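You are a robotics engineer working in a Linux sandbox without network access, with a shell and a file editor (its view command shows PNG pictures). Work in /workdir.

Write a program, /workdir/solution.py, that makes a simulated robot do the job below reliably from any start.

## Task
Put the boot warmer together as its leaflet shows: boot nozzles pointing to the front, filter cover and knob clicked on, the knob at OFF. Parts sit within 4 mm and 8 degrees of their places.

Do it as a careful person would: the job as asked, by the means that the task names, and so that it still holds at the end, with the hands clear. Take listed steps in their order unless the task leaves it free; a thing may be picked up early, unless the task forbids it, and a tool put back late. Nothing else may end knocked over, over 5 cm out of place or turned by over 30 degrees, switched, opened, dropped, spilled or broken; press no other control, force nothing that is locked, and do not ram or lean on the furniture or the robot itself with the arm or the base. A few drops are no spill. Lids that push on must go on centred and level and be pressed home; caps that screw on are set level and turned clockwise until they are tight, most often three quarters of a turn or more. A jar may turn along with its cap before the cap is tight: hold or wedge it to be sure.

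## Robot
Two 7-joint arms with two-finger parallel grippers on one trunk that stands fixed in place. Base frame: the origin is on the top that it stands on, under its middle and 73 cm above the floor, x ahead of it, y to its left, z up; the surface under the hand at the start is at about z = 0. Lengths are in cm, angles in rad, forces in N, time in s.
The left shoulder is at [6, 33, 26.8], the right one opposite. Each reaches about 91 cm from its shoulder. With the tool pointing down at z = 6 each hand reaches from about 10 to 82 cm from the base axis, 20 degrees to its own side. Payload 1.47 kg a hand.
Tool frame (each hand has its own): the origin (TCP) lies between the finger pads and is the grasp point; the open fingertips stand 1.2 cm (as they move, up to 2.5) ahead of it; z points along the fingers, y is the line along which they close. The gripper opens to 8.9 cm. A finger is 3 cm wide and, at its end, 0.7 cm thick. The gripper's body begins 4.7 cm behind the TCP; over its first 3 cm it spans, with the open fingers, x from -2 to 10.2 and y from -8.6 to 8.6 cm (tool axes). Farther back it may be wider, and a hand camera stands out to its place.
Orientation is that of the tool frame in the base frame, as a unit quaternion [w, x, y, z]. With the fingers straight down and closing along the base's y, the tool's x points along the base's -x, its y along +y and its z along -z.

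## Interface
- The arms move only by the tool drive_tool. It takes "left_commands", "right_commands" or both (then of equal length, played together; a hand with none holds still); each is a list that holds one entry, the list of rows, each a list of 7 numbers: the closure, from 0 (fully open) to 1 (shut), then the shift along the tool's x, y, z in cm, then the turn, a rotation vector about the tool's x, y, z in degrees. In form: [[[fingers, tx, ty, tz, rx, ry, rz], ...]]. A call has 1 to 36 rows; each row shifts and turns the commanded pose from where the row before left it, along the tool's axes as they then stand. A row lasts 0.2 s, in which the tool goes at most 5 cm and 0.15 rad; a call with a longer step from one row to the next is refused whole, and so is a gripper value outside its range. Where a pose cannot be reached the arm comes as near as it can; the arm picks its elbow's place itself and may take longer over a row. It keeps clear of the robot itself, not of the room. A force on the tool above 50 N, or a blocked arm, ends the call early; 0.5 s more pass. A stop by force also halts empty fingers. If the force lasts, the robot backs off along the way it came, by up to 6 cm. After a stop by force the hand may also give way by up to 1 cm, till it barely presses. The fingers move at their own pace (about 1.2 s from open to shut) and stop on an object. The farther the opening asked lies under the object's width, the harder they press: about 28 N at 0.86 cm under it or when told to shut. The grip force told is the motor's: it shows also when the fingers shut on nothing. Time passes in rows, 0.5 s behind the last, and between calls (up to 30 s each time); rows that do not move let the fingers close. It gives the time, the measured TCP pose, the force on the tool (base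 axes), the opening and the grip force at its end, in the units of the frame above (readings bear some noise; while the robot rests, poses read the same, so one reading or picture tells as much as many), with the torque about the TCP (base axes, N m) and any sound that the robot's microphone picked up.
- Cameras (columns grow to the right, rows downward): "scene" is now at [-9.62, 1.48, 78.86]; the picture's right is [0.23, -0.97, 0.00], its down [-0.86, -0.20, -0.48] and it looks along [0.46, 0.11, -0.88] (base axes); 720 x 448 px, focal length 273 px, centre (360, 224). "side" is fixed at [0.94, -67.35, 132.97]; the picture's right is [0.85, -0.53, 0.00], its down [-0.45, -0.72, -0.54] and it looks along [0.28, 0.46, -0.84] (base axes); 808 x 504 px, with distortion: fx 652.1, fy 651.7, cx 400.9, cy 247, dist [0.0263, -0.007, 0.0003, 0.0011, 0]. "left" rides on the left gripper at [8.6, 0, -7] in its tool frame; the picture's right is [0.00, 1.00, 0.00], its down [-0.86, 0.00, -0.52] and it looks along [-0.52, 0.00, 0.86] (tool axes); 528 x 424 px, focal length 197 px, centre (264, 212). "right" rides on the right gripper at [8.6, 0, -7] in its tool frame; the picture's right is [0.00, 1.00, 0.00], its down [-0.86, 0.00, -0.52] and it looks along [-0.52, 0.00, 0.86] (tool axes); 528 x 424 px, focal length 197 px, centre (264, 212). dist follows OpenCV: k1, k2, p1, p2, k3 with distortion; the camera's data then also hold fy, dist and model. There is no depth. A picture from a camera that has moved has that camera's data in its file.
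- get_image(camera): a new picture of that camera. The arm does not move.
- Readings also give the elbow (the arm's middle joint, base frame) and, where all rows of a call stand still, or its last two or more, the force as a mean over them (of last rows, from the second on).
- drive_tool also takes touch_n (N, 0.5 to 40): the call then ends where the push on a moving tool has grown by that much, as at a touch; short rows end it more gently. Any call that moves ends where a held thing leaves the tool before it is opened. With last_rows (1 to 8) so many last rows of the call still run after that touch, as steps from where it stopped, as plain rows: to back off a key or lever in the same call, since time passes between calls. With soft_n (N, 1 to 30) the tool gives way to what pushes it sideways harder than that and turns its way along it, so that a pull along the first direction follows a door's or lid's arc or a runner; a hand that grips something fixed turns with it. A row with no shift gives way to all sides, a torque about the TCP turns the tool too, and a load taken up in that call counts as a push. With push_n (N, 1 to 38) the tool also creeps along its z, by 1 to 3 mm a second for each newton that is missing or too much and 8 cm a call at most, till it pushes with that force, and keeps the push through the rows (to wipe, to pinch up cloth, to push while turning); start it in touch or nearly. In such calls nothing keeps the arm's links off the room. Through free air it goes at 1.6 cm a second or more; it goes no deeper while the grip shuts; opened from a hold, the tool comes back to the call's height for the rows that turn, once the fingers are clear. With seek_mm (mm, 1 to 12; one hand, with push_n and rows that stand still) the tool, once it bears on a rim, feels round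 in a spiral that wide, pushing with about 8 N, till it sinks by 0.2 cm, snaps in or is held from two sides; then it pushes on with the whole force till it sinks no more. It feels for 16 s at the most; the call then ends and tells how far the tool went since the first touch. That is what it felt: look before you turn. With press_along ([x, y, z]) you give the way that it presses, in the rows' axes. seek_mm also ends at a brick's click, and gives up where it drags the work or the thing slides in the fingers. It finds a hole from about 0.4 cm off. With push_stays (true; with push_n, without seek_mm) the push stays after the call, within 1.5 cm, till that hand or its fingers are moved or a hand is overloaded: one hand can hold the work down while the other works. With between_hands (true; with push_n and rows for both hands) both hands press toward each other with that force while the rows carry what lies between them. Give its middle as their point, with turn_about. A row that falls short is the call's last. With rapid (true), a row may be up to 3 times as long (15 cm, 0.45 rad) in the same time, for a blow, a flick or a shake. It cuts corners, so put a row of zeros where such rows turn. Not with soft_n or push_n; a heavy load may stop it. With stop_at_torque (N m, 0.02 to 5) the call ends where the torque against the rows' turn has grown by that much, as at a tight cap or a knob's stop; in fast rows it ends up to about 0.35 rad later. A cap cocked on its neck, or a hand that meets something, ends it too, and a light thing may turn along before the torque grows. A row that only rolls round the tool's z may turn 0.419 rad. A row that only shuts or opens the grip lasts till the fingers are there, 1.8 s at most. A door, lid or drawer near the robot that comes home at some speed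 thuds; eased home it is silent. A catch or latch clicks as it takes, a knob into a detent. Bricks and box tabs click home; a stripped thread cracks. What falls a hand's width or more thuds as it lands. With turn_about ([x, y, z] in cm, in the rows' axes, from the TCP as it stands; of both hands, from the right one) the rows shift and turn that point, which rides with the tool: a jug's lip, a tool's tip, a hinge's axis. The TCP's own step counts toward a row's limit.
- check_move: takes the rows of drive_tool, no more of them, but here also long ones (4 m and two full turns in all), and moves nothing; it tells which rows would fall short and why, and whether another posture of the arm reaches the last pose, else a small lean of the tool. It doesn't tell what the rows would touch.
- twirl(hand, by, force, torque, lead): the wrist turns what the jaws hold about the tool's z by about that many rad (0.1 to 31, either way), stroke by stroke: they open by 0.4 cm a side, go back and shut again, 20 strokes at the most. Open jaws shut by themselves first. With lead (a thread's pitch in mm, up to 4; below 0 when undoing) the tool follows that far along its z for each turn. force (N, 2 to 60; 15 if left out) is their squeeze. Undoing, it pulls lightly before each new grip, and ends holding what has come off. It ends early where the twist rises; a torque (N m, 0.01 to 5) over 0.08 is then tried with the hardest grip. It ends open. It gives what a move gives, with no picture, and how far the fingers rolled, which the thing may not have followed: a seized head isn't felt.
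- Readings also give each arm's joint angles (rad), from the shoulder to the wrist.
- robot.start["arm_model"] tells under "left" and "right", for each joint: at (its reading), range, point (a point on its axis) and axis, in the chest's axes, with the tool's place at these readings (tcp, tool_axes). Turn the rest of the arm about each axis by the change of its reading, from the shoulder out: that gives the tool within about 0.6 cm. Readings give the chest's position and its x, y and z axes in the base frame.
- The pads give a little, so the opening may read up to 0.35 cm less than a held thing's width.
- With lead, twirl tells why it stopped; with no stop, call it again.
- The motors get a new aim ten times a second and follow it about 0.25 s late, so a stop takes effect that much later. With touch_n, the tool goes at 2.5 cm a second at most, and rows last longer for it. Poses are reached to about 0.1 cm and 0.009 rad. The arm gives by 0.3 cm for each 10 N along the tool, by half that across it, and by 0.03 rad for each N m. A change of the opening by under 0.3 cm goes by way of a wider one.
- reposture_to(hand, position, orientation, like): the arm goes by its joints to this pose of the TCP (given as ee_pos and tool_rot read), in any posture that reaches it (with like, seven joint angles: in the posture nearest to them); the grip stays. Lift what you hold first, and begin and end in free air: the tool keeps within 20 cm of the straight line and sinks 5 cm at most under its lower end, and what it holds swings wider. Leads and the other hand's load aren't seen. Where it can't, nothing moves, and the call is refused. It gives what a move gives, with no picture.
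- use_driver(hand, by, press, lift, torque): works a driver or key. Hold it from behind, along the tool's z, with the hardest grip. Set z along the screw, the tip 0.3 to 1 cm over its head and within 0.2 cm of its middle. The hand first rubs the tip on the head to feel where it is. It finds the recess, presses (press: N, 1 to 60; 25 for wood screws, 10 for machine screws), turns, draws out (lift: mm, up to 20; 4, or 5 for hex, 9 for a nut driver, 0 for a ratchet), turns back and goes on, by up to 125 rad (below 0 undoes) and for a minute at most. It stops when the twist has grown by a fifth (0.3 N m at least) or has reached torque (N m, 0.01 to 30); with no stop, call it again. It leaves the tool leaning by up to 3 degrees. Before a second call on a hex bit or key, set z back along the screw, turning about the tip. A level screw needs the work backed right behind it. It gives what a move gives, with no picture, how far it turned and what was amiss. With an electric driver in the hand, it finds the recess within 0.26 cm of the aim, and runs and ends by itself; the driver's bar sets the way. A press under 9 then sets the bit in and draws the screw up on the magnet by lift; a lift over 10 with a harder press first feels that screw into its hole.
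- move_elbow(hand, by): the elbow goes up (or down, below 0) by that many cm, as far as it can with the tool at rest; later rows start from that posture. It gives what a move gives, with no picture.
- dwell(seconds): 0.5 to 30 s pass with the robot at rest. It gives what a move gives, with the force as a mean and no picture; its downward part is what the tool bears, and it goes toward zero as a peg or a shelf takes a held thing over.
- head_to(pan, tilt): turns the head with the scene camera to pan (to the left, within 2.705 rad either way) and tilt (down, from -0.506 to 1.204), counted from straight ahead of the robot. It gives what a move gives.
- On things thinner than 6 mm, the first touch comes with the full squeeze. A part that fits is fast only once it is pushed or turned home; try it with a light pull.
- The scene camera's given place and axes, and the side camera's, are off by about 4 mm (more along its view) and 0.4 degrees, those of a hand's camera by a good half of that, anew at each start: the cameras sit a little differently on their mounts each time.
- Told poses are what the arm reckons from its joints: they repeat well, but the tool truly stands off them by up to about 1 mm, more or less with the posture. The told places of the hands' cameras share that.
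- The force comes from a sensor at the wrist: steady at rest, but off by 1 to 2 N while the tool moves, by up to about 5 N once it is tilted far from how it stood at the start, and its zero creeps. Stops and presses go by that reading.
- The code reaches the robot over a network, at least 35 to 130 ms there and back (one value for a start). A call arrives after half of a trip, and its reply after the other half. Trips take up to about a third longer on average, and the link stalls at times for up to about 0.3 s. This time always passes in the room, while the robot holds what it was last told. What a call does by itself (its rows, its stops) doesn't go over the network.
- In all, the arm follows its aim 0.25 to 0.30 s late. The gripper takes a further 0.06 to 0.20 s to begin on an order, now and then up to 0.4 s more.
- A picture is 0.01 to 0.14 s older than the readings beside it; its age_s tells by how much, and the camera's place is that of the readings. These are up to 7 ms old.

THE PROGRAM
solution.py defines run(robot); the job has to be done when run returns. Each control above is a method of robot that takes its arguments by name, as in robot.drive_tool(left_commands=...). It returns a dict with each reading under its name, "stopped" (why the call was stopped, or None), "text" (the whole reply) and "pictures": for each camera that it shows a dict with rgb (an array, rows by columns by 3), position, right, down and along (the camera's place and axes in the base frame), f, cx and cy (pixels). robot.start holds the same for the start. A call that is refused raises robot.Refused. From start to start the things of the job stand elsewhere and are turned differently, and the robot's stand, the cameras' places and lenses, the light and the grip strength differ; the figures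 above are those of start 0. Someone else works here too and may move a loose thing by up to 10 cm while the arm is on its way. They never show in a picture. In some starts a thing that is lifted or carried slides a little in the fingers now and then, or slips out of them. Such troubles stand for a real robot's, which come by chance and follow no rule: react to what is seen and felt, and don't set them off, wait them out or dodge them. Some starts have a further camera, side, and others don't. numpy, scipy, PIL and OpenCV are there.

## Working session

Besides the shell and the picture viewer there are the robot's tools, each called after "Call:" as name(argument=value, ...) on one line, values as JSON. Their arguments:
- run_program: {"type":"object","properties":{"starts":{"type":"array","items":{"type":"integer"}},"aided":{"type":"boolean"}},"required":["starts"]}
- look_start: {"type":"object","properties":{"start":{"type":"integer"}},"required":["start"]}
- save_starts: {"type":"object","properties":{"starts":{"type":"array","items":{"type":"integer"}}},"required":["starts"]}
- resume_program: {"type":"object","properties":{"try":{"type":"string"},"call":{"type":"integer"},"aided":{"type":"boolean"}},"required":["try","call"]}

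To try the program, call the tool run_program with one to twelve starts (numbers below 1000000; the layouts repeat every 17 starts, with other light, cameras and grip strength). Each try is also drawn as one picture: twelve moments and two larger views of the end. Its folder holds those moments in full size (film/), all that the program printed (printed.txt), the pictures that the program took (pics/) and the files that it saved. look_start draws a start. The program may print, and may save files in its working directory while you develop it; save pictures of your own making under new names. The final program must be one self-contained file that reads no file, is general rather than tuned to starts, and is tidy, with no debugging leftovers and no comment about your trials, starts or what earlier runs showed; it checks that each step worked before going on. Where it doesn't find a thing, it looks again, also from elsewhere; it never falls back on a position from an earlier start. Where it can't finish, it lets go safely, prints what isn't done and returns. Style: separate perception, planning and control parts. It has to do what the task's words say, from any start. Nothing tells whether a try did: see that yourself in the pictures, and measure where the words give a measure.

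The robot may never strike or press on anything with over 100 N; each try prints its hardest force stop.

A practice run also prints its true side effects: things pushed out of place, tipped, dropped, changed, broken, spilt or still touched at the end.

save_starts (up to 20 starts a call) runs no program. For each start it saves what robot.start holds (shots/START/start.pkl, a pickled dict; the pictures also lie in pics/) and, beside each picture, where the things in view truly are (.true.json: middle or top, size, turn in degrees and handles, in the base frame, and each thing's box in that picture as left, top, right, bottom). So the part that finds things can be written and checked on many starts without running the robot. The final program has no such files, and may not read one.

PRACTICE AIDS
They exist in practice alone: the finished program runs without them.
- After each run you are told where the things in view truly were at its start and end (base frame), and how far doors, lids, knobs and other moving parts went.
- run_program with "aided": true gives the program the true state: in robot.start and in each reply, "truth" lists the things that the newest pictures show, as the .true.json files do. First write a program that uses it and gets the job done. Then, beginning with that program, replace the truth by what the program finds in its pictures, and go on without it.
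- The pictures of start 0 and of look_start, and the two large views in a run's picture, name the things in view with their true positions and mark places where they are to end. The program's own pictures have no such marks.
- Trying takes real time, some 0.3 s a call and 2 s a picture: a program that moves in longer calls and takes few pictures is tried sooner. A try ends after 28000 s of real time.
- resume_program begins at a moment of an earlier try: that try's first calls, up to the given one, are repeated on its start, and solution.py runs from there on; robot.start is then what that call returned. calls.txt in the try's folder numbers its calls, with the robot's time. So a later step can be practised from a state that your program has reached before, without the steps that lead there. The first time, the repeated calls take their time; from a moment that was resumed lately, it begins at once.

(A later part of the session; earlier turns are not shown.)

Call:
run_program(starts=[340,341,342,343,344,345,346,347,348,349,350,351])

```text
start 340: the program ran to its end; ended at 1000 s after 496 calls; force stops 0; side effects: none; picture: runs/025_start340/film.png
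truly, at the start (base frame, cm): boot tube middle [35.2, 55.4, 2.1], turned 162.0 degrees; boot tube middle [46.5, -18.3, 6.6], turned 61.0 degrees; boot tube middle [52.1, 31.8, 6.6], turned -54.0 degrees; boot tube middle [46.8, -32.4, 6.6], turned -164.0 degrees; boot nozzle middle [38.0, 41.0, 4.7], turned -90.0 degrees; glove tube middle [34.1, 28.6, 6.0], turned 112.0 degrees; glove paddle middle [32.8, 21.3, 6.0], turned -61.0 degrees; boot nozzle middle [38.0, -37.0, 4.7], turned -90.0 degrees; glove tube middle [57.8, -22.5, 4.8], turned 78.0 degrees; glove paddle middle [64.7, -36.8, 1.3], turned -103.0 degrees; air filter middle [27.4, 36.5, 3.7], turned -90.0 degrees; drip trough middle [22.5, -26.5, 2.4], turned -34.0 degrees; filter cover middle [27.4, 25.0, 2.3], turned -90.0 degrees; timer knob middle [26.7, -39.2, 2.2], turned -65.0 degrees; boot warmer base middle [34.4, 2.0, 5.3], turned -90.0 degrees; boot warmer board middle [37.9, 2.0, 1.4], turned -90.0 degrees
truly, at the end (base frame, cm): boot tube middle [40.9, -3.2, 20.0], turned 0.0 degrees; boot tube middle [40.9, 7.2, 11.4], turned 91.0 degrees; boot tube middle [40.9, 7.2, 20.0], turned -89.0 degrees; boot tube middle [41.0, -3.2, 11.4], turned -90.0 degrees; boot nozzle middle [38.9, 7.1, 26.7], turned -89.0 degrees; glove tube middle [35.2, 14.1, 10.8], turned -180.0 degrees; glove paddle middle [35.2, 14.1, 18.2], turned 90.0 degrees; boot nozzle middle [39.0, -3.2, 26.7], turned -90.0 degrees; glove tube middle [35.3, -10.2, 10.8], turned 90.0 degrees; glove paddle middle [35.3, -10.2, 18.2], turned -90.0 degrees; air filter middle [33.9, 6.2, 7.3], turned -90.0 degrees; drip trough middle [27.5, 1.9, 8.4], turned 90.0 degrees; filter cover middle [33.8, 6.2, 9.3], turned -90.0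 degrees; timer knob middle [33.8, -3.2, 9.2], turned -88.0 degrees; ball holder middle [10.9, -68.0, 1.3], turned -90.0 degrees; dryer ball middle [28.2, -61.1, 2.6], turned -176.0 degrees
Setback: the left hand didn't get through: stopped (left hand): the held thing left the tool; the commanded pose is now the measured one.
The boot warmer is put together.

start 341: the program ran to its end; ended at 721 s after 401 calls; force stops 0; side effects: none; picture: runs/025_start341/film.png
truly, at the start (base frame, cm): boot tube middle [49.5, -5.6, 6.6], turned -174.0 degrees; boot tube middle [36.3, -61.4, 2.1], turned -2.0 degrees; boot tube middle [48.5, 13.2, 6.6], turned -26.0 degrees; boot tube middle [48.8, -29.5, 6.6], turned 31.0 degrees; boot nozzle middle [38.0, 31.0, 4.7], turned -90.0 degrees; glove tube middle [36.1, 10.9, 6.0], turned -157.0 degrees; glove paddle middle [29.3, 37.5, 4.8], turned 32.0 degrees; boot nozzle middle [38.0, -47.0, 4.7], turned -90.0 degrees; glove tube middle [18.8, -27.7, 4.8], turned -50.0 degrees; glove paddle middle [49.9, -18.8, 6.0], turned 61.0 degrees; air filter middle [27.4, 26.5, 3.7], turned -90.0 degrees; drip trough middle [21.6, -38.5, 2.4], turned -148.0 degrees; filter cover middle [28.9, 15.1, 2.3], turned -113.0 degrees; timer knob middle [27.8, -51.0, 2.2], turned 120.0 degrees; boot warmer base middle [34.4, -8.0, 5.3], turned -90.0 degrees; boot warmer board middle [37.9, -8.0, 1.4], turned -90.0 degrees
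truly, at the end (base frame, cm): boot tube middle [41.0, -2.8, 11.4], turned -180.0 degrees; boot tube middle [41.0, -13.3, 20.0], turned 180.0 degrees; boot tube middle [41.0, -2.9, 20.0], turned 0.0 degrees; boot tube middle [41.0, -13.2, 11.4], turned 90.0 degrees; boot nozzle middle [39.1, -13.2, 26.7], turned -91.0 degrees; glove tube middle [35.4, 4.2, 10.8], turned -90.0 degrees; glove paddle middle [35.4, 4.2, 18.2], turned 90.0 degrees; boot nozzle middle [39.1, -2.9, 26.7], turned -90.0 degrees; glove tube middle [35.4, -20.2, 10.8], turned -180.0 degrees; glove paddle middle [35.3, -20.2, 18.2], turned 90.0 degrees; air filter middle [33.9, -3.8, 7.3], turned -90.0 degrees; drip trough middle [27.6, -8.0, 8.4], turned -90.0 degrees; filter cover middle [33.9, -3.8, 9.3], turned -90.0 degrees; timer knob middle [33.9, -13.2, 9.2], turned -90.0 degrees; dryer ball middle [28.2, -71.1, 2.6], turned -176.0 degrees; ball holder middle [10.9, -78.0, 1.3], turned -90.0 degrees
Setback: the right hand didn't get through: stopped in row 1 (right hand): the held thing left the tool; the commanded pose is now the measured one.
The boot warmer is put together.

start 342: the program ran to its end; ended at 735 s after 385 calls; force stops 0; side effects: none; picture: runs/025_start342/film.png
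truly, at the start (base frame, cm): boot tube middle [57.8, 34.2, 5.4], turned -13.0 degrees; boot tube middle [19.0, -9.0, 5.4], turned -152.0 degrees; boot tube middle [48.6, 23.7, 6.6], turned -70.0 degrees; boot tube middle [38.3, -45.6, 5.4], turned -18.0 degrees; boot nozzle middle [38.0, 41.0, 4.7], turned -90.0 degrees; glove tube middle [50.6, 14.6, 6.0], turned 92.0 degrees; glove paddle middle [17.2, 25.7, 4.8], turned 117.0 degrees; boot nozzle middle [38.0, -37.0, 4.7], turned -90.0 degrees; glove tube middle [19.5, -23.9, 4.8], turned 98.0 degrees; glove paddle middle [44.4, -17.9, 6.0], turned -48.0 degrees; air filter middle [27.4, 36.5, 3.7], turned -90.0 degrees; drip trough middle [26.7, -25.3, 2.4], turned -90.0 degrees; filter cover middle [27.6, 23.4, 2.3], turned -141.0 degrees; timer knob middle [26.7, -39.2, 2.2], turned -65.0 degrees; boot warmer base middle [34.4, 2.0, 5.3], turned -90.0 degrees; boot warmer board middle [37.9, 2.0, 1.4], turned -90.0 degrees
truly, at the end (base frame, cm): boot tube middle [41.0, -3.2, 11.4], turned -90.0 degrees; boot tube middle [41.0, -3.2, 20.0], turned -180.0 degrees; boot tube middle [41.0, 7.2, 11.4], turned -90.0 degrees; boot tube middle [40.9, 7.2, 20.0], turned 90.0 degrees; boot nozzle middle [39.1, -3.2, 26.7], turned -90.0 degrees; glove tube middle [35.4, 14.2, 10.8], turned 90.0 degrees; glove paddle middle [35.4, -10.2, 18.2], turned 90.0 degrees; boot nozzle middle [39.0, 7.2, 26.7], turned -90.0 degrees; glove tube middle [35.4, -10.2, 10.8], turned 0.0 degrees; glove paddle middle [35.4, 14.2, 18.2], turned 90.0 degrees; air filter middle [33.9, 6.2, 7.3], turned -90.0 degrees; drip trough middle [27.5, 2.1, 8.4], turned -90.0 degrees; filter cover middle [33.9, 6.2, 9.3], turned -90.0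 degrees; timer knob middle [33.9, -3.2, 9.2], turned -90.0 degrees; ball holder middle [10.9, -68.0, 1.3], turned -90.0 degrees; dryer ball middle [28.2, -61.1, 2.6], turned -176.0 degrees
The boot warmer is put together.

start 343: the program ran to its end; ended at 1212 s after 614 calls; force stops 0; side effects: none; picture: runs/025_start343/film.png
truly, at the start (base frame, cm): boot tube middle [45.9, 38.2, 6.6], turned -15.0 degrees; boot tube middle [34.4, -20.0, 6.6], turned -79.0 degrees; boot tube middle [62.6, 47.7, 2.1], turned 106.0 degrees; boot tube middle [27.2, -35.9, 5.4], turned 152.0 degrees; boot nozzle middle [38.0, 51.0, 4.7], turned -90.0 degrees; glove tube middle [15.2, 25.5, 1.5], turned -95.0 degrees; glove paddle middle [18.7, 36.5, 4.8], turned 77.0 degrees; boot nozzle middle [38.0, -27.0, 4.7], turned -90.0 degrees; glove tube middle [51.7, -2.9, 6.0], turned 82.0 degrees; glove paddle middle [60.5, -22.9, 1.3], turned -98.0 degrees; air filter middle [27.4, 46.5, 3.7], turned -90.0 degrees; drip trough middle [19.4, -3.8, 1.9], turned -84.0 degrees; filter cover middle [27.4, 35.0, 2.3], turned -90.0 degrees; timer knob middle [25.8, -27.9, 2.2], turned 112.0 degrees; boot warmer base middle [34.4, 12.0, 5.3], turned -90.0 degrees; boot warmer board middle [37.9, 12.0, 1.4], turned -90.0 degrees
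truly, at the end (base frame, cm): boot tube middle [41.0, 17.1, 11.4], turned -1.0 degrees; boot tube middle [40.9, 6.6, 11.4], turned -90.0 degrees; boot tube middle [40.9, 6.6, 20.0], turned 179.0 degrees; boot tube middle [40.9, 17.1, 20.0], turned 89.0 degrees; boot nozzle middle [39.0, 17.1, 26.7], turned -91.0 degrees; glove tube middle [35.4, -0.4, 10.8], turned 89.0 degrees; glove paddle middle [35.3, 24.1, 18.2], turned 90.0 degrees; boot nozzle middle [39.0, 6.6, 26.7], turned -91.0 degrees; glove tube middle [35.3, 24.1, 10.8], turned -90.0 degrees; glove paddle middle [35.4, -0.4, 18.2], turned -91.0 degrees; air filter middle [33.9, 16.1, 7.3], turned -90.0 degrees; drip trough middle [27.6, 11.8, 8.4], turned -90.0 degrees; filter cover middle [33.9, 16.0, 9.3], turned 90.0 degrees; timer knob middle [33.9, 6.6, 9.2], turned -90.0 degrees; ball holder middle [10.9, -58.0, 1.3], turned -90.0 degrees; dryer ball middle [28.7, -59.7, 2.6], turned 137.0 degrees
Setback: the knob doesn't go in.
The boot warmer is put together.

start 344: the program ran to its end; ended at 1588 s after 649 calls; force stops 0; side effects: none; picture: runs/025_start344/film.png
truly, at the start (base frame, cm): boot tube middle [35.2, 30.1, 6.6], turned -61.0 degrees; boot tube middle [48.1, -14.6, 6.6], turned -81.0 degrees; boot tube middle [48.9, 14.3, 6.6], turned 131.0 degrees; boot tube middle [31.6, -23.5, 6.6], turned -23.0 degrees; boot nozzle middle [38.0, 41.0, 4.7], turned -90.0 degrees; glove tube middle [21.9, 39.9, 6.0], turned -123.0 degrees; glove paddle middle [18.1, 16.7, 4.8], turned -54.0 degrees; boot nozzle middle [38.0, -37.0, 4.7], turned -90.0 degrees; glove tube middle [46.7, -33.4, 6.0], turned -117.0 degrees; glove paddle middle [53.2, -25.4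, 6.0], turned -120.0 degrees; air filter middle [27.4, 36.5, 3.7], turned -90.0 degrees; drip trough middle [18.0, -23.1, 2.1], turned 163.0 degrees; filter cover middle [27.5, 20.5, 2.3], turned -178.0 degrees; timer knob middle [29.6, -39.4, 2.2], turned -117.0 degrees; boot warmer base middle [34.4, 2.0, 5.3], turned -90.0 degrees; boot warmer board middle [37.9, 2.0, 1.4], turned -90.0 degrees
truly, at the end (base frame, cm): boot tube middle [41.0, 7.2, 20.0], turned -91.0 degrees; boot tube middle [41.0, 7.2, 11.4], turned -90.0 degrees; boot tube middle [41.0, -3.1, 11.4], turned 90.0 degrees; boot tube middle [41.0, -3.1, 20.0], turned 0.0 degrees; boot nozzle middle [39.0, 7.1, 26.7], turned -91.0 degrees; glove tube middle [21.9, 39.9, 6.0], turned -123.0 degrees; glove paddle middle [18.1, 16.7, 4.8], turned -54.0 degrees; boot nozzle middle [37.0, -36.9, 3.7], turned -92.0 degrees; glove tube middle [52.0, -50.1, 4.8], turned -135.0 degrees; glove paddle middle [53.2, -25.4, 6.0], turned -120.0 degrees; air filter middle [33.8, 6.2, 7.3], turned -90.0 degrees; drip trough middle [27.6, 2.0, 8.4], turned 90.0 degrees; filter cover middle [33.9, 6.2, 9.3], turned 90.0 degrees; timer knob middle [33.9, -3.2, 9.2], turned -90.0 degrees; ball holder middle [10.9, -68.0, 1.3], turned -90.0 degrees; dryer ball middle [28.2, -61.1, 2.6], turned -176.0 degrees
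Setback: the drip trough isn't as it was.
Setback: the boot nozzle didn't come up.
Stopped because the right boot nozzle fails again and again. Not done: right boot nozzle, left glove tube, right glove tube, left glove paddle, right glove paddle.

start 345: the program ran to its end; ended at 746 s after 395 calls; force stops 0; side effects: none; picture: runs/025_start345/film.png
truly, at the start (base frame, cm): boot tube middle [50.1, 32.0, 6.6], turned 72.0 degrees; boot tube middle [48.7, -20.4, 6.6], turned 29.0 degrees; boot tube middle [49.5, 2.9, 6.6], turned -157.0 degrees; boot tube middle [57.0, -34.1, 5.4], turned -93.0 degrees; boot nozzle middle [38.0, 31.0, 4.7], turned -90.0 degrees; glove tube middle [17.5, 9.8, 4.8], turned 59.0 degrees; glove paddle middle [19.3, 2.6, 4.8], turned -52.0 degrees; boot nozzle middle [38.0, -47.0, 4.7], turned -90.0 degrees; glove tube middle [16.7, -24.9, 4.8], turned -146.0 degrees; glove paddle middle [18.2, -44.7, 4.8], turned 89.0 degrees; air filter middle [29.0, 24.7, 3.7], turned -136.0 degrees; drip trough middle [25.3, -34.1, 2.4], turned -171.0 degrees; filter cover middle [28.6, 12.7, 2.3], turned 114.0 degrees; timer knob middle [26.7, -49.2, 2.2], turned -65.0 degrees; boot warmer base middle [34.4, -8.0, 5.3], turned -90.0 degrees; boot warmer board middle [37.9, -8.0, 1.4], turned -90.0 degrees
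truly, at the end (base frame, cm): boot tube middle [41.0, -13.2, 20.0], turned -1.0 degrees; boot tube middle [41.0, -2.8, 11.4], turned 90.0 degrees; boot tube middle [41.0, -13.2, 11.4], turned 180.0 degrees; boot tube middle [41.0, -2.8, 20.0], turned -90.0 degrees; boot nozzle middle [39.2, -2.7, 26.7], turned -90.0 degrees; glove tube middle [35.4, 4.3, 10.8], turned 90.0 degrees; glove paddle middle [35.4, 4.2, 18.2], turned -90.0 degrees; boot nozzle middle [39.1, -13.1, 26.7], turned -90.0 degrees; glove tube middle [35.4, -20.2, 10.8], turned 90.0 degrees; glove paddle middle [35.4, -20.2, 18.2], turned 90.0 degrees; air filter middle [33.9, -3.8, 7.3], turned -90.0 degrees; drip trough middle [27.7, -7.9, 8.4], turned -90.0 degrees; filter cover middle [33.9, -3.8, 9.3], turned 90.0 degrees; timer knob middle [33.9, -13.2, 9.2], turned -89.0 degrees; dryer ball middle [28.2, -71.1, 2.6], turned -176.0 degrees; ball holder middle [10.9, -78.0, 1.3], turned -90.0 degrees
Setback: the drip trough isn't as it was.
Setback: the right hand didn't get through: stopped in row 1 (right hand): the held thing left the tool; the commanded pose is now the measured one.
The boot warmer is put together.

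start 346: the program ran to its end; ended at 1249 s after 629 calls; force stops 0; side effects: none; picture: runs/025_start346/film.png
truly, at the start (base frame, cm): boot tube middle [46.3, 31.5, 6.6], turned -126.0 degrees; boot tube middle [49.1, -28.7, 6.6], turned 13.0 degrees; boot tube middle [11.0, 20.7, 2.1], turned -168.0 degrees; boot tube middle [49.5, -36.0, 6.6], turned -149.0 degrees; boot nozzle middle [38.0, 41.0, 4.7], turned -90.0 degrees; glove tube middle [21.5, 33.0, 6.0], turned -116.0 degrees; glove paddle middle [26.0, 52.3, 1.3], turned -3.0 degrees; boot nozzle middle [38.0, -37.0, 4.7], turned -90.0 degrees; glove tube middle [57.4, -33.7, 4.8], turned 119.0 degrees; glove paddle middle [26.3, -19.5, 6.0], turned -124.0 degrees; air filter middle [27.4, 36.5, 3.7], turned -90.0 degrees; drip trough middle [17.1, -18.6, 1.2], turned 90.0 degrees; filter cover middle [27.4, 25.0, 2.3], turned -90.0 degrees; timer knob middle [26.7, -39.2, 2.2], turned -65.0 degrees; boot warmer base middle [34.4, 2.0, 5.3], turned -90.0 degrees; boot warmer leaflet middle [65.1, 12.0, 13.3], turned -89.0 degrees
truly, at the end (base frame, cm): boot tube middle [41.0, 7.3, 20.0], turned -90.0 degrees; boot tube middle [41.0, -3.2, 11.4], turned 90.0 degrees; boot tube middle [41.0, -3.2, 20.0], turned 0.0 degrees; boot tube middle [41.0, 7.2, 11.4], turned -90.0 degrees; boot nozzle middle [39.2, 7.3, 26.7], turned -90.0 degrees; glove tube middle [35.4, -10.2, 10.8], turned -180.0 degrees; glove paddle middle [35.5, -10.2, 18.2], turned -90.0 degrees; boot nozzle middle [39.1, -3.2, 26.7], turned -91.0 degrees; glove tube middle [35.4, 14.2, 10.8], turned 90.0 degrees; glove paddle middle [35.4, 14.2, 18.2], turned -90.0 degrees; air filter middle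 [33.9, 6.2, 7.3], turned -90.0 degrees; drip trough middle [27.5, 2.1, 8.4], turned 90.0 degrees; filter cover middle [33.9, 6.2, 9.3], turned -90.0 degrees; timer knob middle [33.9, -3.2, 9.2], turned -90.0 degrees; ball holder middle [10.9, -68.0, 1.3], turned -90.0 degrees; dryer ball middle [28.2, -61.1, 2.6], turned -176.0 degrees
Setback: the knob doesn't go in.
Setback: the timer knob isn't as it was.
Setback: the left hand didn't get through: stopped (left hand): the held thing left the tool; the commanded pose is now the measured one.
The boot warmer is put together.

start 347: the program ran to its end; ended at 857 s after 467 calls; force stops 0; side effects: none; picture: runs/025_start347/film.png
truly, at the start (base frame, cm): boot tube middle [47.6, 38.6, 6.6], turned 140.0 degrees; boot tube middle [44.3, -27.8, 6.6], turned -53.0 degrees; boot tube middle [49.8, 16.2, 6.6], turned -114.0 degrees; boot tube middle [52.0, -27.0, 6.6], turned -5.0 degrees; boot nozzle middle [38.0, 41.0, 4.7], turned -90.0 degrees; glove tube middle [57.4, 38.2, 4.8], turned -106.0 degrees; glove paddle middle [48.5, 7.7, 6.0], turned 171.0 degrees; boot nozzle middle [38.0, -37.0, 4.7], turned -90.0 degrees; glove tube middle [26.0, -47.0, 4.8], turned -44.0 degrees; glove paddle middle [52.8, -37.1, 6.0], turned 147.0 degrees; air filter middle [27.4, 36.5, 3.7], turned -90.0 degrees; drip trough middle [22.3, -25.0, 2.4], turned -55.0 degrees; filter cover middle [29.2, 24.5, 2.3], turned -123.0 degrees; timer knob middle [28.9, -41.2, 2.2], turned -94.0 degrees; boot warmer base middle [34.4, 2.0, 5.3], turned -90.0 degrees; boot warmer board middle [37.9, 2.0, 1.4], turned -90.0 degrees
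truly, at the end (base frame, cm): boot tube middle [41.0, -3.4, 20.0], turned 90.0 degrees; boot tube middle [41.0, -3.4, 11.4], turned 0.0 degrees; boot tube middle [40.9, 7.0, 20.0], turned -89.0 degrees; boot tube middle [40.9, 7.0, 11.4], turned 1.0 degrees; boot nozzle middle [39.0, 7.0, 26.7], turned -89.0 degrees; glove tube middle [35.2, 13.9, 10.8], turned -88.0 degrees; glove paddle middle [35.6, -10.4, 18.2], turned 90.0 degrees; boot nozzle middle [39.1, -3.4, 26.7], turned -90.0 degrees; glove tube middle [35.5, -10.5, 10.8], turned -90.0 degrees; glove paddle middle [35.3, 13.9, 18.2], turned -88.0 degrees; air filter middle [33.8, 5.9, 7.3], turned -89.0 degrees; drip trough middle [27.5, 1.7, 8.4], turned 91.0 degrees; filter cover middle [33.8, 5.9, 9.3], turned -89.0 degrees; timer knob middle [33.9, -3.5, 9.2], turned -90.0 degrees; ball holder middle [10.9, -68.0, 1.3], turned -90.0 degrees; dryer ball middle [28.2, -61.1, 2.6], turned -176.0 degrees
Setback: the right hand didn't get through: stopped (right hand): the held thing left the tool; the commanded pose is now the measured one.
Setback: the left hand didn't get through: stopped (left hand): the held thing left the tool; the commanded pose is now the measured one.
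The boot warmer is put together.

start 348: the program ran to its end; ended at 957 s after 476 calls; force stops 0; side effects: none; picture: runs/025_start348/film.png
truly, at the start (base frame, cm): boot tube middle [50.6, 15.1, 6.6], turned -79.0 degrees; boot tube middle [46.0, -31.5, 6.6], turned 38.0 degrees; boot tube middle [34.4, 16.6, 6.6], turned 0.0 degrees; boot tube middle [50.6, -6.6, 6.6], turned -14.0 degrees; boot nozzle middle [38.0, 36.0, 4.7], turned -90.0 degrees; glove tube middle [35.3, 26.7, 6.0], turned 14.0 degrees; glove paddle middle [32.9, 44.4, 4.8], turned -65.0 degrees; boot nozzle middle [38.0, -42.0, 4.7], turned -90.0 degrees; glove tube middle [48.5, -12.7, 6.0], turned -95.0 degrees; glove paddle middle [59.4, -35.0, 1.3], turned 68.0 degrees; air filter middle [26.9, 33.0, 3.7], turned 83.0 degrees; drip trough middle [23.4, -29.4, 2.4], turned 33.0 degrees; filter cover middle [27.4, 20.0, 2.3], turned -90.0 degrees; timer knob middle [26.7, -44.2, 2.2], turned -65.0 degrees; boot warmer base middle [34.4, -3.0, 5.3], turned -90.0 degrees; boot warmer leaflet middle [64.7, -3.0, 13.3], turned -90.0 degrees
truly, at the end (base frame, cm): boot tube middle [41.0, 2.1, 20.0], turned -90.0 degrees; boot tube middle [41.0, -8.2, 11.4], turned 90.0 degrees; boot tube middle [41.0, -8.2, 20.0], turned 0.0 degrees; boot tube middle [41.0, 2.2, 11.4], turned 0.0 degrees; boot nozzle middle [39.1, 2.1, 26.7], turned -90.0 degrees; glove tube middle [35.4, 9.2, 10.8], turned 90.0 degrees; glove paddle middle [35.4, 9.1, 18.2], turned -90.0 degrees; boot nozzle middle [39.2, -8.2, 26.7], turned -90.0 degrees; glove tube middle [35.4, -15.2, 10.8], turned -90.0 degrees; glove paddle middle [35.4, -15.1, 18.2], turned 90.0 degrees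; air filter middle [33.9, 1.2, 7.3], turned 90.0 degrees; drip trough middle [27.6, -3.0, 8.4], turned 90.0 degrees; filter cover middle [33.9, 1.2, 9.3], turned -90.0 degrees; timer knob middle [33.9, -8.2, 9.2], turned -89.0 degrees; dryer ball middle [28.2, -66.1, 2.6], turned -176.0 degrees; ball holder middle [10.9, -73.0, 1.3], turned -90.0 degrees
Setback: the knob isn't in its place.
The boot warmer is put together.

start 349: the program ran to its end; ended at 828 s after 446 calls; force stops 0; side effects: none; picture: runs/025_start349/film.png
truly, at the start (base frame, cm): boot tube middle [56.3, 39.5, 5.4], turned -92.0 degrees; boot tube middle [58.1, -15.2, 5.4], turned -162.0 degrees; boot tube middle [50.2, 14.6, 6.6], turned -3.0 degrees; boot tube middle [11.6, -24.2, 2.1], turned -93.0 degrees; boot nozzle middle [38.0, 51.0, 4.7], turned -90.0 degrees; glove tube middle [33.5, 43.1, 6.0], turned -179.0 degrees; glove paddle middle [36.1, 58.5, 4.8], turned 21.0 degrees; boot nozzle middle [38.0, -27.0, 4.7], turned -90.0 degrees; glove tube middle [33.7, -15.5, 6.0], turned 167.0 degrees; glove paddle middle [49.8, -6.7, 6.0], turned -178.0 degrees; air filter middle [27.4, 46.5, 3.7], turned -90.0 degrees; drip trough middle [16.6, -12.0, 2.0], turned 144.0 degrees; filter cover middle [27.4, 35.0, 2.3], turned -90.0 degrees; timer knob middle [26.7, -29.2, 2.2], turned -65.0 degrees; dryer ball middle [36.0, -55.2, 2.6], turned -35.0 degrees; dryer ball middle [28.2, -51.1, 2.6], turned -176.0 degrees
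truly, at the end (base frame, cm): boot tube middle [41.0, 6.8, 11.4], turned -90.0 degrees; boot tube middle [41.1, 17.1, 20.0], turned -90.0 degrees; boot tube middle [41.0, 17.2, 11.4], turned 0.0 degrees; boot tube middle [41.0, 6.8, 20.0], turned 180.0 degrees; boot nozzle middle [39.1, 6.9, 26.7], turned -91.0 degrees; glove tube middle [35.4, 24.2, 10.8], turned -179.0 degrees; glove paddle middle [35.4, 24.1, 18.2], turned 91.0 degrees; boot nozzle middle [39.2, 17.1, 26.7], turned -90.0 degrees; glove tube middle [35.4, -0.2, 10.8], turned -180.0 degrees; glove paddle middle [35.4, -0.2, 18.2], turned 90.0 degrees; air filter middle [33.9, 16.2, 7.3], turned -90.0 degrees; drip trough middle [27.6, 12.0, 8.4], turned -90.0 degrees; filter cover middle [33.9, 16.2, 9.3], turned 90.0 degrees; timer knob middle [33.9, 6.8, 9.2], turned -90.0 degrees; ball holder middle [10.9, -58.0, 1.3], turned -90.0 degrees; dryer ball middle [28.7, -59.7, 2.6], turned 137.0 degrees
Setback: the boot nozzle isn't as it was.
The boot warmer is put together.

start 350: the program ran to its end; ended at 793 s after 403 calls; force stops 0; side effects: none; picture: runs/025_start350/film.png
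truly, at the start (base frame, cm): boot tube middle [17.9, 17.8, 5.4], turned 56.0 degrees; boot tube middle [48.0, -51.7, 6.6], turned -129.0 degrees; boot tube middle [44.7, 21.5, 6.6], turned 154.0 degrees; boot tube middle [58.1, -35.6, 5.4], turned -62.0 degrees; boot nozzle middle [38.0, 31.0, 4.7], turned -90.0 degrees; glove tube middle [52.9, 24.8, 6.0], turned -13.0 degrees; glove paddle middle [47.3, 31.3, 6.0], turned -19.0 degrees; boot nozzle middle [38.0, -47.0, 4.7], turned -90.0 degrees; glove tube middle [20.0, -36.7, 4.8], turned -23.0 degrees; glove paddle middle [34.5, -33.2, 6.0], turned 147.0 degrees; air filter middle [27.4, 26.5, 3.7], turned -90.0 degrees; drip trough middle [26.7, -35.3, 2.4], turned -90.0 degrees; filter cover middle [27.4, 15.0, 2.3], turned -90.0 degrees; timer knob middle [26.7, -49.2, 2.2], turned -65.0 degrees; boot warmer base middle [34.4, -8.0, 5.3], turned -90.0 degrees; boot warmer board middle [37.9, -8.0, 1.4], turned -90.0 degrees
truly, at the end (base frame, cm): boot tube middle [41.0, -13.1, 20.0], turned 89.0 degrees; boot tube middle [41.0, -13.2, 11.4], turned -90.0 degrees; boot tube middle [41.0, -2.8, 20.0], turned 90.0 degrees; boot tube middle [41.0, -2.8, 11.4], turned 0.0 degrees; boot nozzle middle [39.1, -13.1, 26.7], turned -91.0 degrees; glove tube middle [35.4, 4.2, 10.8], turned 0.0 degrees; glove paddle middle [35.4, -20.2, 18.2], turned -88.0 degrees; boot nozzle middle [39.0, -2.8, 26.7], turned -90.0 degrees; glove tube middle [35.4, -20.2, 10.8], turned -88.0 degrees; glove paddle middle [35.5, 4.2, 18.2], turned -90.0 degrees; air filter middle [33.9, -3.8, 7.3], turned -90.0 degrees; drip trough middle [27.7, -8.0, 8.4], turned 90.0 degrees; filter cover middle [33.9, -3.8, 9.3], turned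 -90.0 degrees; timer knob middle [33.9, -13.2, 9.2], turned -86.0 degrees; dryer ball middle [28.2, -71.1, 2.6], turned -176.0 degrees; ball holder middle [10.9, -78.0, 1.3], turned -90.0 degrees
The boot warmer is put together.

start 351: the program ran to its end; ended at 933 s after 472 calls; force stops 0; side effects: none; picture: runs/025_start351/film.png
truly, at the start (base frame, cm): boot tube middle [44.0, 22.3, 6.6], turned -91.0 degrees; boot tube middle [25.3, -24.3, 6.6], turned -163.0 degrees; boot tube middle [53.2, 37.1, 6.6], turned -26.0 degrees; boot tube middle [32.1, -45.3, 5.4], turned 4.0 degrees; boot nozzle middle [38.0, 41.0, 4.7], turned -90.0 degrees; glove tube middle [35.2, 23.8, 6.0], turned -15.0 degrees; glove paddle middle [30.1, 54.5, 1.3], turned -23.0 degrees; boot nozzle middle [38.0, -37.0, 4.7], turned -90.0 degrees; glove tube middle [17.3, -4.2, 4.8], turned -117.0 degrees; glove paddle middle [33.2, -21.3, 6.0], turned -100.0 degrees; air filter middle [27.4, 36.5, 3.7], turned -90.0 degrees; drip trough middle [19.0, -41.1, 2.1], turned -124.0 degrees; filter cover middle [27.4, 25.0, 2.3], turned -90.0 degrees; timer knob middle [29.6, -40.2, 2.2], turned 172.0 degrees; boot warmer base middle [34.4, 2.0, 5.3], turned -90.0 degrees; boot warmer board middle [37.9, 2.0, 1.4], turned -90.0 degrees
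truly, at the end (base frame, cm): boot tube middle [41.0, -3.2, 11.4], turned -90.0 degrees; boot tube middle [41.0, -3.2, 20.0], turned 180.0 degrees; boot tube middle [41.0, 7.1, 20.0], turned -90.0 degrees; boot tube middle [41.0, 7.1, 11.4], turned 90.0 degrees; boot nozzle middle [39.1, 7.1, 26.7], turned -90.0 degrees; glove tube middle [35.4, -10.2, 10.8], turned -90.0 degrees; glove paddle middle [35.3, -10.2, 18.2], turned -90.0 degrees; boot nozzle middle [39.0, -3.2, 26.7], turned -90.0 degrees; glove tube middle [35.4, 14.2, 10.8], turned -90.0 degrees; glove paddle middle [35.4, 14.1, 18.2], turned -90.0 degrees; air filter middle [33.8, 6.2, 7.3], turned -90.0 degrees; drip trough middle [27.6, 2.0, 8.4], turned -90.0 degrees; filter cover middle [33.9, 6.2, 9.3], turned -90.0 degrees; timer knob middle [33.9, -3.2, 9.2], turned -90.0 degrees; ball holder middle [10.9, -68.0, 1.3], turned -90.0 degrees; dryer ball middle [28.2, -61.1, 2.6], turned -176.0 degrees
Setback: the fingers met something by the timer knob.
The boot warmer is put together.
```

```bash
cd /workdir; python dev/pics.py 025_start344 t0=560 t1=1000 | cut -c1-3000; head -3 runs/025_start344/calls.txt | cut -c1-250
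```

```text
279l t563 (40.9,7.1,40.7) s0 | 284r t571 (39.8,-36.8,18.7) s0 | 286r t574 (39.8,-36.9,12.4) s0 | 295r t589 (37.9,-33.0,25.2) s20 | 297r t592 (41.7,-36.9,25.2) s20 | 299r t594 (37.9,-40.6,25.3) s20 | 301r t627 (27.5,-54.0,35.2) s4 | 303r t628 (27.5,-31.9,35.2) s4 | 305r t631 (27.5,-9.9,35.2) s4 | 307r t633 (53.7,-7.9,34.0) s6 | 309r t635 (53.8,-27.7,34.0) s6 | 311r t637 (53.8,-47.9,34.1) s6 | 315l t642 (27.5,54.0,35.2) s4 | 317l t644 (27.4,32.0,35.3) s4 | 319l t646 (27.5,10.0,35.2) s4 | 321l t648 (53.8,12.1,34.1) s6 | 323l t650 (53.8,32.0,34.1) s6 | 325l t652 (53.8,52.1,34.1) s6 | 327l t671 (37.2,-3.1,40.6) s20 | 329l t674 (40.5,-2.3,40.9) s6 | 331l t677 (42.9,0.2,40.6) s20 | 336r t705 (36.9,-33.0,24.3) s20 | 338r t707 (40.7,-36.8,24.3) s20 | 340r t709 (36.9,-40.6,24.2) s20 | 342r t742 (27.5,-48.0,35.1) s4 | 344r t744 (27.5,-25.9,35.1) s4 | 346r t746 (27.5,-3.9,35.2) s4 | 348r t748 (53.7,-1.9,34.1) s6 | 350r t750 (53.7,-21.9,34.1) s6 | 352r t752 (53.8,-41.8,34.1) s6 | 355l t756 (27.5,48.0,35.2) s4 | 357l t759 (27.4,26.0,35.2) s4 | 359l t760 (27.5,4.0,35.2) s4 | 361l t762 (53.8,6.1,34.1) s6 | 363l t764 (53.8,26.2,34.2) s6 | 365l t765 (53.7,46.2,34.1) s6 | 370r t803 (36.9,-33.0,24.2) s20 | 372r t806 (40.7,-36.8,24.3) s20 | 374r t808 (36.9,-40.6,24.3) s20 | 376r t841 (27.5,-59.9,35.1) s4 | 378r t842 (27.5,-38.0,35.2) s4 | 380r t844 (27.5,-16.0,35.1) s4 | 382r t847 (53.7,-13.9,34.1) s6 | 384r t849 (53.8,-33.8,34.0) s6 | 386r t851 (53.7,-53.9,34.1) s6 | 389l t856 (27.4,60.0,35.2) s4 | 391l t858 (27.4,38.0,35.2) s4 | 393l t860 (27.5,16.0,35.2) s4 | 395l t862 (53.7,18.1,34.1) s6 | 397l t864 (53.8,38.0,34.1) s6 | 399l t866 (53.7,58.0,34.1) s6 | 403r t901 (36.9,-33.0,24.2) s20 | 405r t903 (40.7,-37.0,24.2) s20 | 407r t906 (36.9,-40.7,24.2) s20 | 409r t939 (27.5,-54.0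,35.2) s4 | 411r t941 (27.5,-32.0,35.2) s4 | 413r t943 (27.5,-9.9,35.1) s4 | 415r t946 (53.7,-7.9,34.1) s6 | 417r t948 (53.8,-27.7,34.1) s6 | 419r t949 (53.8,-47.9,34.0) s6 | 422l t954 (27.4,54.0,35.2) s4 | 424l t956 (27.4,32.0,35.2) s4 | 426l t958 (27.5,10.0,35.2) s4 | 428l t960 (53.8,12.1,34.2) s6 | 430l t962 (53.7,32.0,34.2) s6 | 432l t964 (53.8,52.0,34.1) s6 | 436r t1000 (36.9,-33.0,24.3) s20
1 2.4 s reposture_to
2 4.6 s reposture_to
3 6.7 s reposture_to
```

View /workdir/runs/025_start344/film.png

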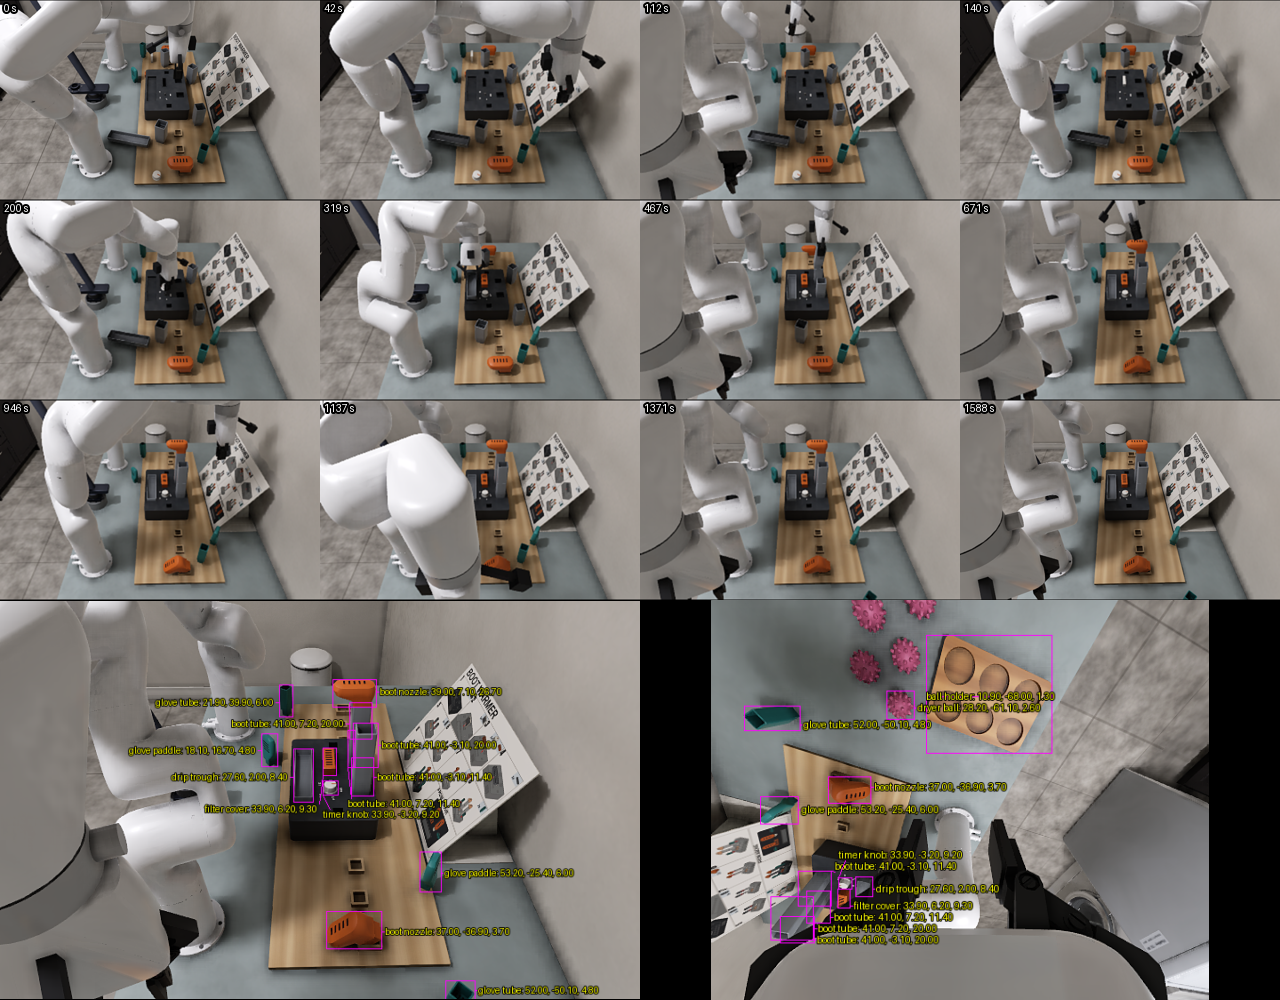

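```bash
cd /workdir && cat build.sh && diff -r src /tmp/src_025 && echo same_src; md5sum solution.py; wc -l solution.py src/*; ls runs | tail -15
```

```text
#!/bin/bash
cd /workdir
if [ "$1" = final ]; then cat src/s*.py > solution.py; else cat src/s*.py dev/debug.py > solution.py; fi
python -m py_compile solution.py && rm -rf __pycache__; wc -l solution.py
same_src
a11f5c5e2dcb3a32b9cf51fd39d4905e  solution.py
  2639 solution.py
   258 src/s00_geometry.py
   257 src/s10_models.py
   100 src/s15_arm.py
   822 src/s20_perception.py
   516 src/s30_planning.py
   159 src/s40_control.py
   527 src/s50_task.py
  5278 total
024_start233
024_start236
024_start237
025_start340
025_start341
025_start342
025_start343
025_start344
025_start345
025_start346
025_start347
025_start348
025_start349
025_start350
025_start351
```

```bash
cd /workdir && cat dev/load.py 2>/dev/null | head -150 || ls
```

```text
import pickle,sys,json,glob,time,os
_SRC=sorted(glob.glob('/workdir/src/s*.py'))
for _f in _SRC: exec(compile(open(_f).read(),_f,'exec'))
np.set_printoptions(precision=2,suppress=True,linewidth=200)
def start(s): return pickle.load(open(f'/workdir/shots/{s}/start.pkl','rb'))
def survey(s): return pickle.load(open(f'/workdir/data/survey{s}.pkl','rb'))
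KINDS={k.name:k for k,_ in STOCK}
def upright_truth(truth):
    out=[]
    for t in truth:
        k=KINDS.get(t['name'])
        if k and t['tilt']==0:
            T=turn(Z,t['yaw']+90); T[:3,3]=np.array(t['centre'])-T[:3,:3]@k.shape.middle; out.append((k,T))
    return out
def base_y(truth): return [t['centre'][1] for t in truth if t['name']=='boot warmer base'][0]
def views_of(d):
    chest=pose(None,(0.01,0.01,26.8)); arms={h:Arm(d['arm_model'][h],chest) for h in HANDS}; cams={h:Camera() for h in HANDS}; out=[]
    for sh in d['shots']:
        B=Boxes()
        for h,(T,q,g) in sh['state'].items():
            B=B+(arms[h].boxes(q)[5:]+hand_boxes(g).grown(0.1)[:12].at(T) if h==sh['hand'] else arms[h].boxes(q)+hand_boxes(g).at(T))
        v=View(sh['pic'],cams[sh['hand']],sh['state'][sh['hand']][0],B); v.tag=sh['tag']; v.hand=sh['hand']; out.append(v)
    return out,cams
def draw(view,items,box=None,sc=3,gain=1.,pad=8):
    im=cv2.resize(np.clip(view.rgb[:,:,::-1]*gain,0,255).astype(np.uint8),None,fx=sc,fy=sc,interpolation=cv2.INTER_CUBIC); pts=[]
    for shape,T,occ in items:
        P,uv,n,ty=outline(shape,T,view,occ)
        for u,k in zip(uv,ty):
            cv2.circle(im,tuple(int(round(v*4)) for v in (u+0.5)*sc-0.5),4,[(0,255,0),(255,0,255),(0,255,255)][k],-1,cv2.LINE_AA,2); pts.append(u)
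    if box is None and pts:
        pts=np.array(pts); box=[*np.maximum(pts.min(0)-pad,0),*(pts.max(0)+pad)]
    if box is not None:
        x0,y0,x1,y1=[int(v*sc) for v in box]; im=im[y0:y1,x0:x1]
    return im
def wire(im,v,B,sc,col=(0,255,0)):
    for c in B.corners():
        uv,z=v.project(c)
        if z.min()<1: continue
        for i in range(8):
            for b in(1,2,4):
                if not i&b: cv2.line(im,tuple(int(x) for x in (uv[i]+.5)*sc),tuple(int(x) for x in (uv[i|b]+.5)*sc),col,1,cv2.LINE_AA)
def montage(ims,out='/tmp/m.png',W=1800):
    rows=[];cur=[];w=0
    for i in ims:
        i=i[:,:W]
        if w+i.shape[1]>W: rows.append(cur);cur=[];w=0
        cur.append(i); w+=i.shape[1]
    rows.append(cur); R=[]
    for r in rows:
        H=max(i.shape[0] for i in r); x=np.hstack([cv2.copyMakeBorder(i,0,H-i.shape[0],0,0,0) for i in r]); R.append(cv2.copyMakeBorder(x,0,2,0,W-x.shape[1],0))
    cv2.imwrite(out,np.vstack(R))
def calibrated(s):
    d=survey(s); V,cams=views_of(d); c=pickle.load(open('/workdir/data/calib.pkl','rb'))[s]
    for h in HANDS: cams[h].correction,cams[h].table=c['cams'][h]
    return d,V,cams,c['base'],c['board']
def scene_of(s):
    d,V,cams,base,board=calibrated(s); l,tp,th,cp,ch=pickle.load(open('/workdir/data/scenes.pkl','rb'))[s]
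    return d,V,Scene(base,board,l,Boxes(tp,th),Boxes(cp,ch))
def full_scene(s):
    P,base,board,leaflet,t,c=pickle.load(open(f'/workdir/data/parts{s}.pkl','rb'))
    return Scene(base,board,leaflet,Boxes(*t),Boxes(*c),[Thing(KINDS[n],T) for n,T in P])
def arms_of(s):
    st=start(s); return {h:Arm(st['arm_model'][h],pose(np.array(st['chest axes']).T,st['chest position'])) for h in HANDS}
NAMED={p.name:p for p in PLACES}
def runview(run,n):
    d=pickle.load(open(f'/workdir/runs/{run}/v{n:03d}.pkl','rb'))
    R=d['told'][:3,:3]
    pic=dict(right=R[:,0],down=R[:,1],along=R[:,2],position=d['told'][:3,3],rgb=cv2.imdecode(d['png'],1)[:,:,::-1].copy(),f=d['focal'],cx=d['centre'][0]+.5,cy=d['centre'][1]+.5)
    v=View(pic,Camera(*d['cam']),d['tool'],Boxes(*d['robot'])); v.d=d; v.n=n
    return v
def runscene(v):
    s=v.d['scene']
    return Scene(s['base'],s['board'],s['leaflet'],Boxes(*s['table']),Boxes(*s['clutter']),[Thing(KINDS[n],T) for n,T in s['loose']],{NAMED[n]:T for n,T in s['fitted']})
def survey_views(run,count=20):
    V=[runview(run,n) for n in range(count)]; cams={}
    for v in V[::-1]: v.camera=cams.setdefault(v.d['side'],Camera(pose(),v.camera.table))
    return V,cams
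class Clean:
    """Views of a run without logging, by call number."""
    def __init__(self,run):
        D=f'/workdir/runs/{run}'; calls=[l.split() for l in open(D+'/calls.txt') if 'get_image' in l]
        fs=[f for f in sorted(glob.glob(D+'/pics/*.png')) if not os.path.basename(f).startswith('000')]
        self.files={int(c[0]):f for c,f in zip(calls,fs)}; self.arms=arms_of(0); self.cams={h:Camera() for h in HANDS}; self.planner=Planner(self.arms)
    def told(self,n):
        j=json.load(open(self.files[n][:-3]+'json')); return j,pose(Rotation.from_matrix(np.array([j['right'],j['down'],j['along']]).T).as_matrix(),j['position'])@inverse(CAMERA_MOUNT)
    def view(self,n,gap=OPEN_GAP,other=None):
        j,T=self.told(n); side=self.files[n].split('_')[-1][:-4]; o=other_side(side); arm=self.arms[side]
        q=arm.solve(T[None])[0][0]; own=arm.boxes(q)[5:]+hand_boxes(gap)[:12].grown(0.1).at(T)
        oT,og=other or (PARKING[o],OPEN_GAP); oq=self.arms[o].solve(oT[None])[0][0]
        v=View(dict(j,rgb=cv2.imread(self.files[n])[:,:,::-1].copy()),self.cams[side],T,own+self.arms[o].boxes(oq)+hand_boxes(og).at(oT)); v.n=n; v.side=side
        return v
    def survey(self,search=True):
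        me=self; first=list(self.files)[:24]
        class J(Job):
            def __init__(s): s.cameras=me.cams; s.scene=None; s.seen=[]
            def views_from(s,side,poses):
                out=[me.view(n) for T in poses for n in first if me.files[n].endswith(side+'.png') and separation(me.told(n)[1],T)[0]<1.5 and separation(me.told(n)[1],T)[1]<5]; s.seen+=out
                return out
            def search(s,*a):
                if search: Job.search(s,*a)
        j=J(); j.survey(); self.scene,self.views=j.scene,j.seen
        return j.scene
    def cached(self,run):
        f=f'/tmp/clean_{run}.pkl'
        if os.path.exists(f):
            c,s=pickle.load(open(f,'rb'))
            for h in HANDS: self.cams[h].correction,self.cams[h].table=c[h]
            self.scene=Scene(s[0],s[1],s[2],Boxes(*s[3]),Boxes(*s[4]),[Thing(KINDS[n],T) for n,T in s[5]])
        else:
            s=self.survey(); pickle.dump(({h:(c.correction,c.table) for h,c in self.cams.items()},(s.base,s.board,s.leaflet,(s.table.poses,s.table.halves),(s.clutter.poses,s.clutter.halves),[(t.kind.name,t.pose) for t in s.loose])),open(f,'wb'))
        return self
def clean(run): return Clean(run).cached(run)
def describe(kind,T): return f"{kind.name} {apply(T,kind.shape.middle).round(1)} yaw {heading(T[:3,0]):.0f} z {T[:3,2].round(2)}"
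```

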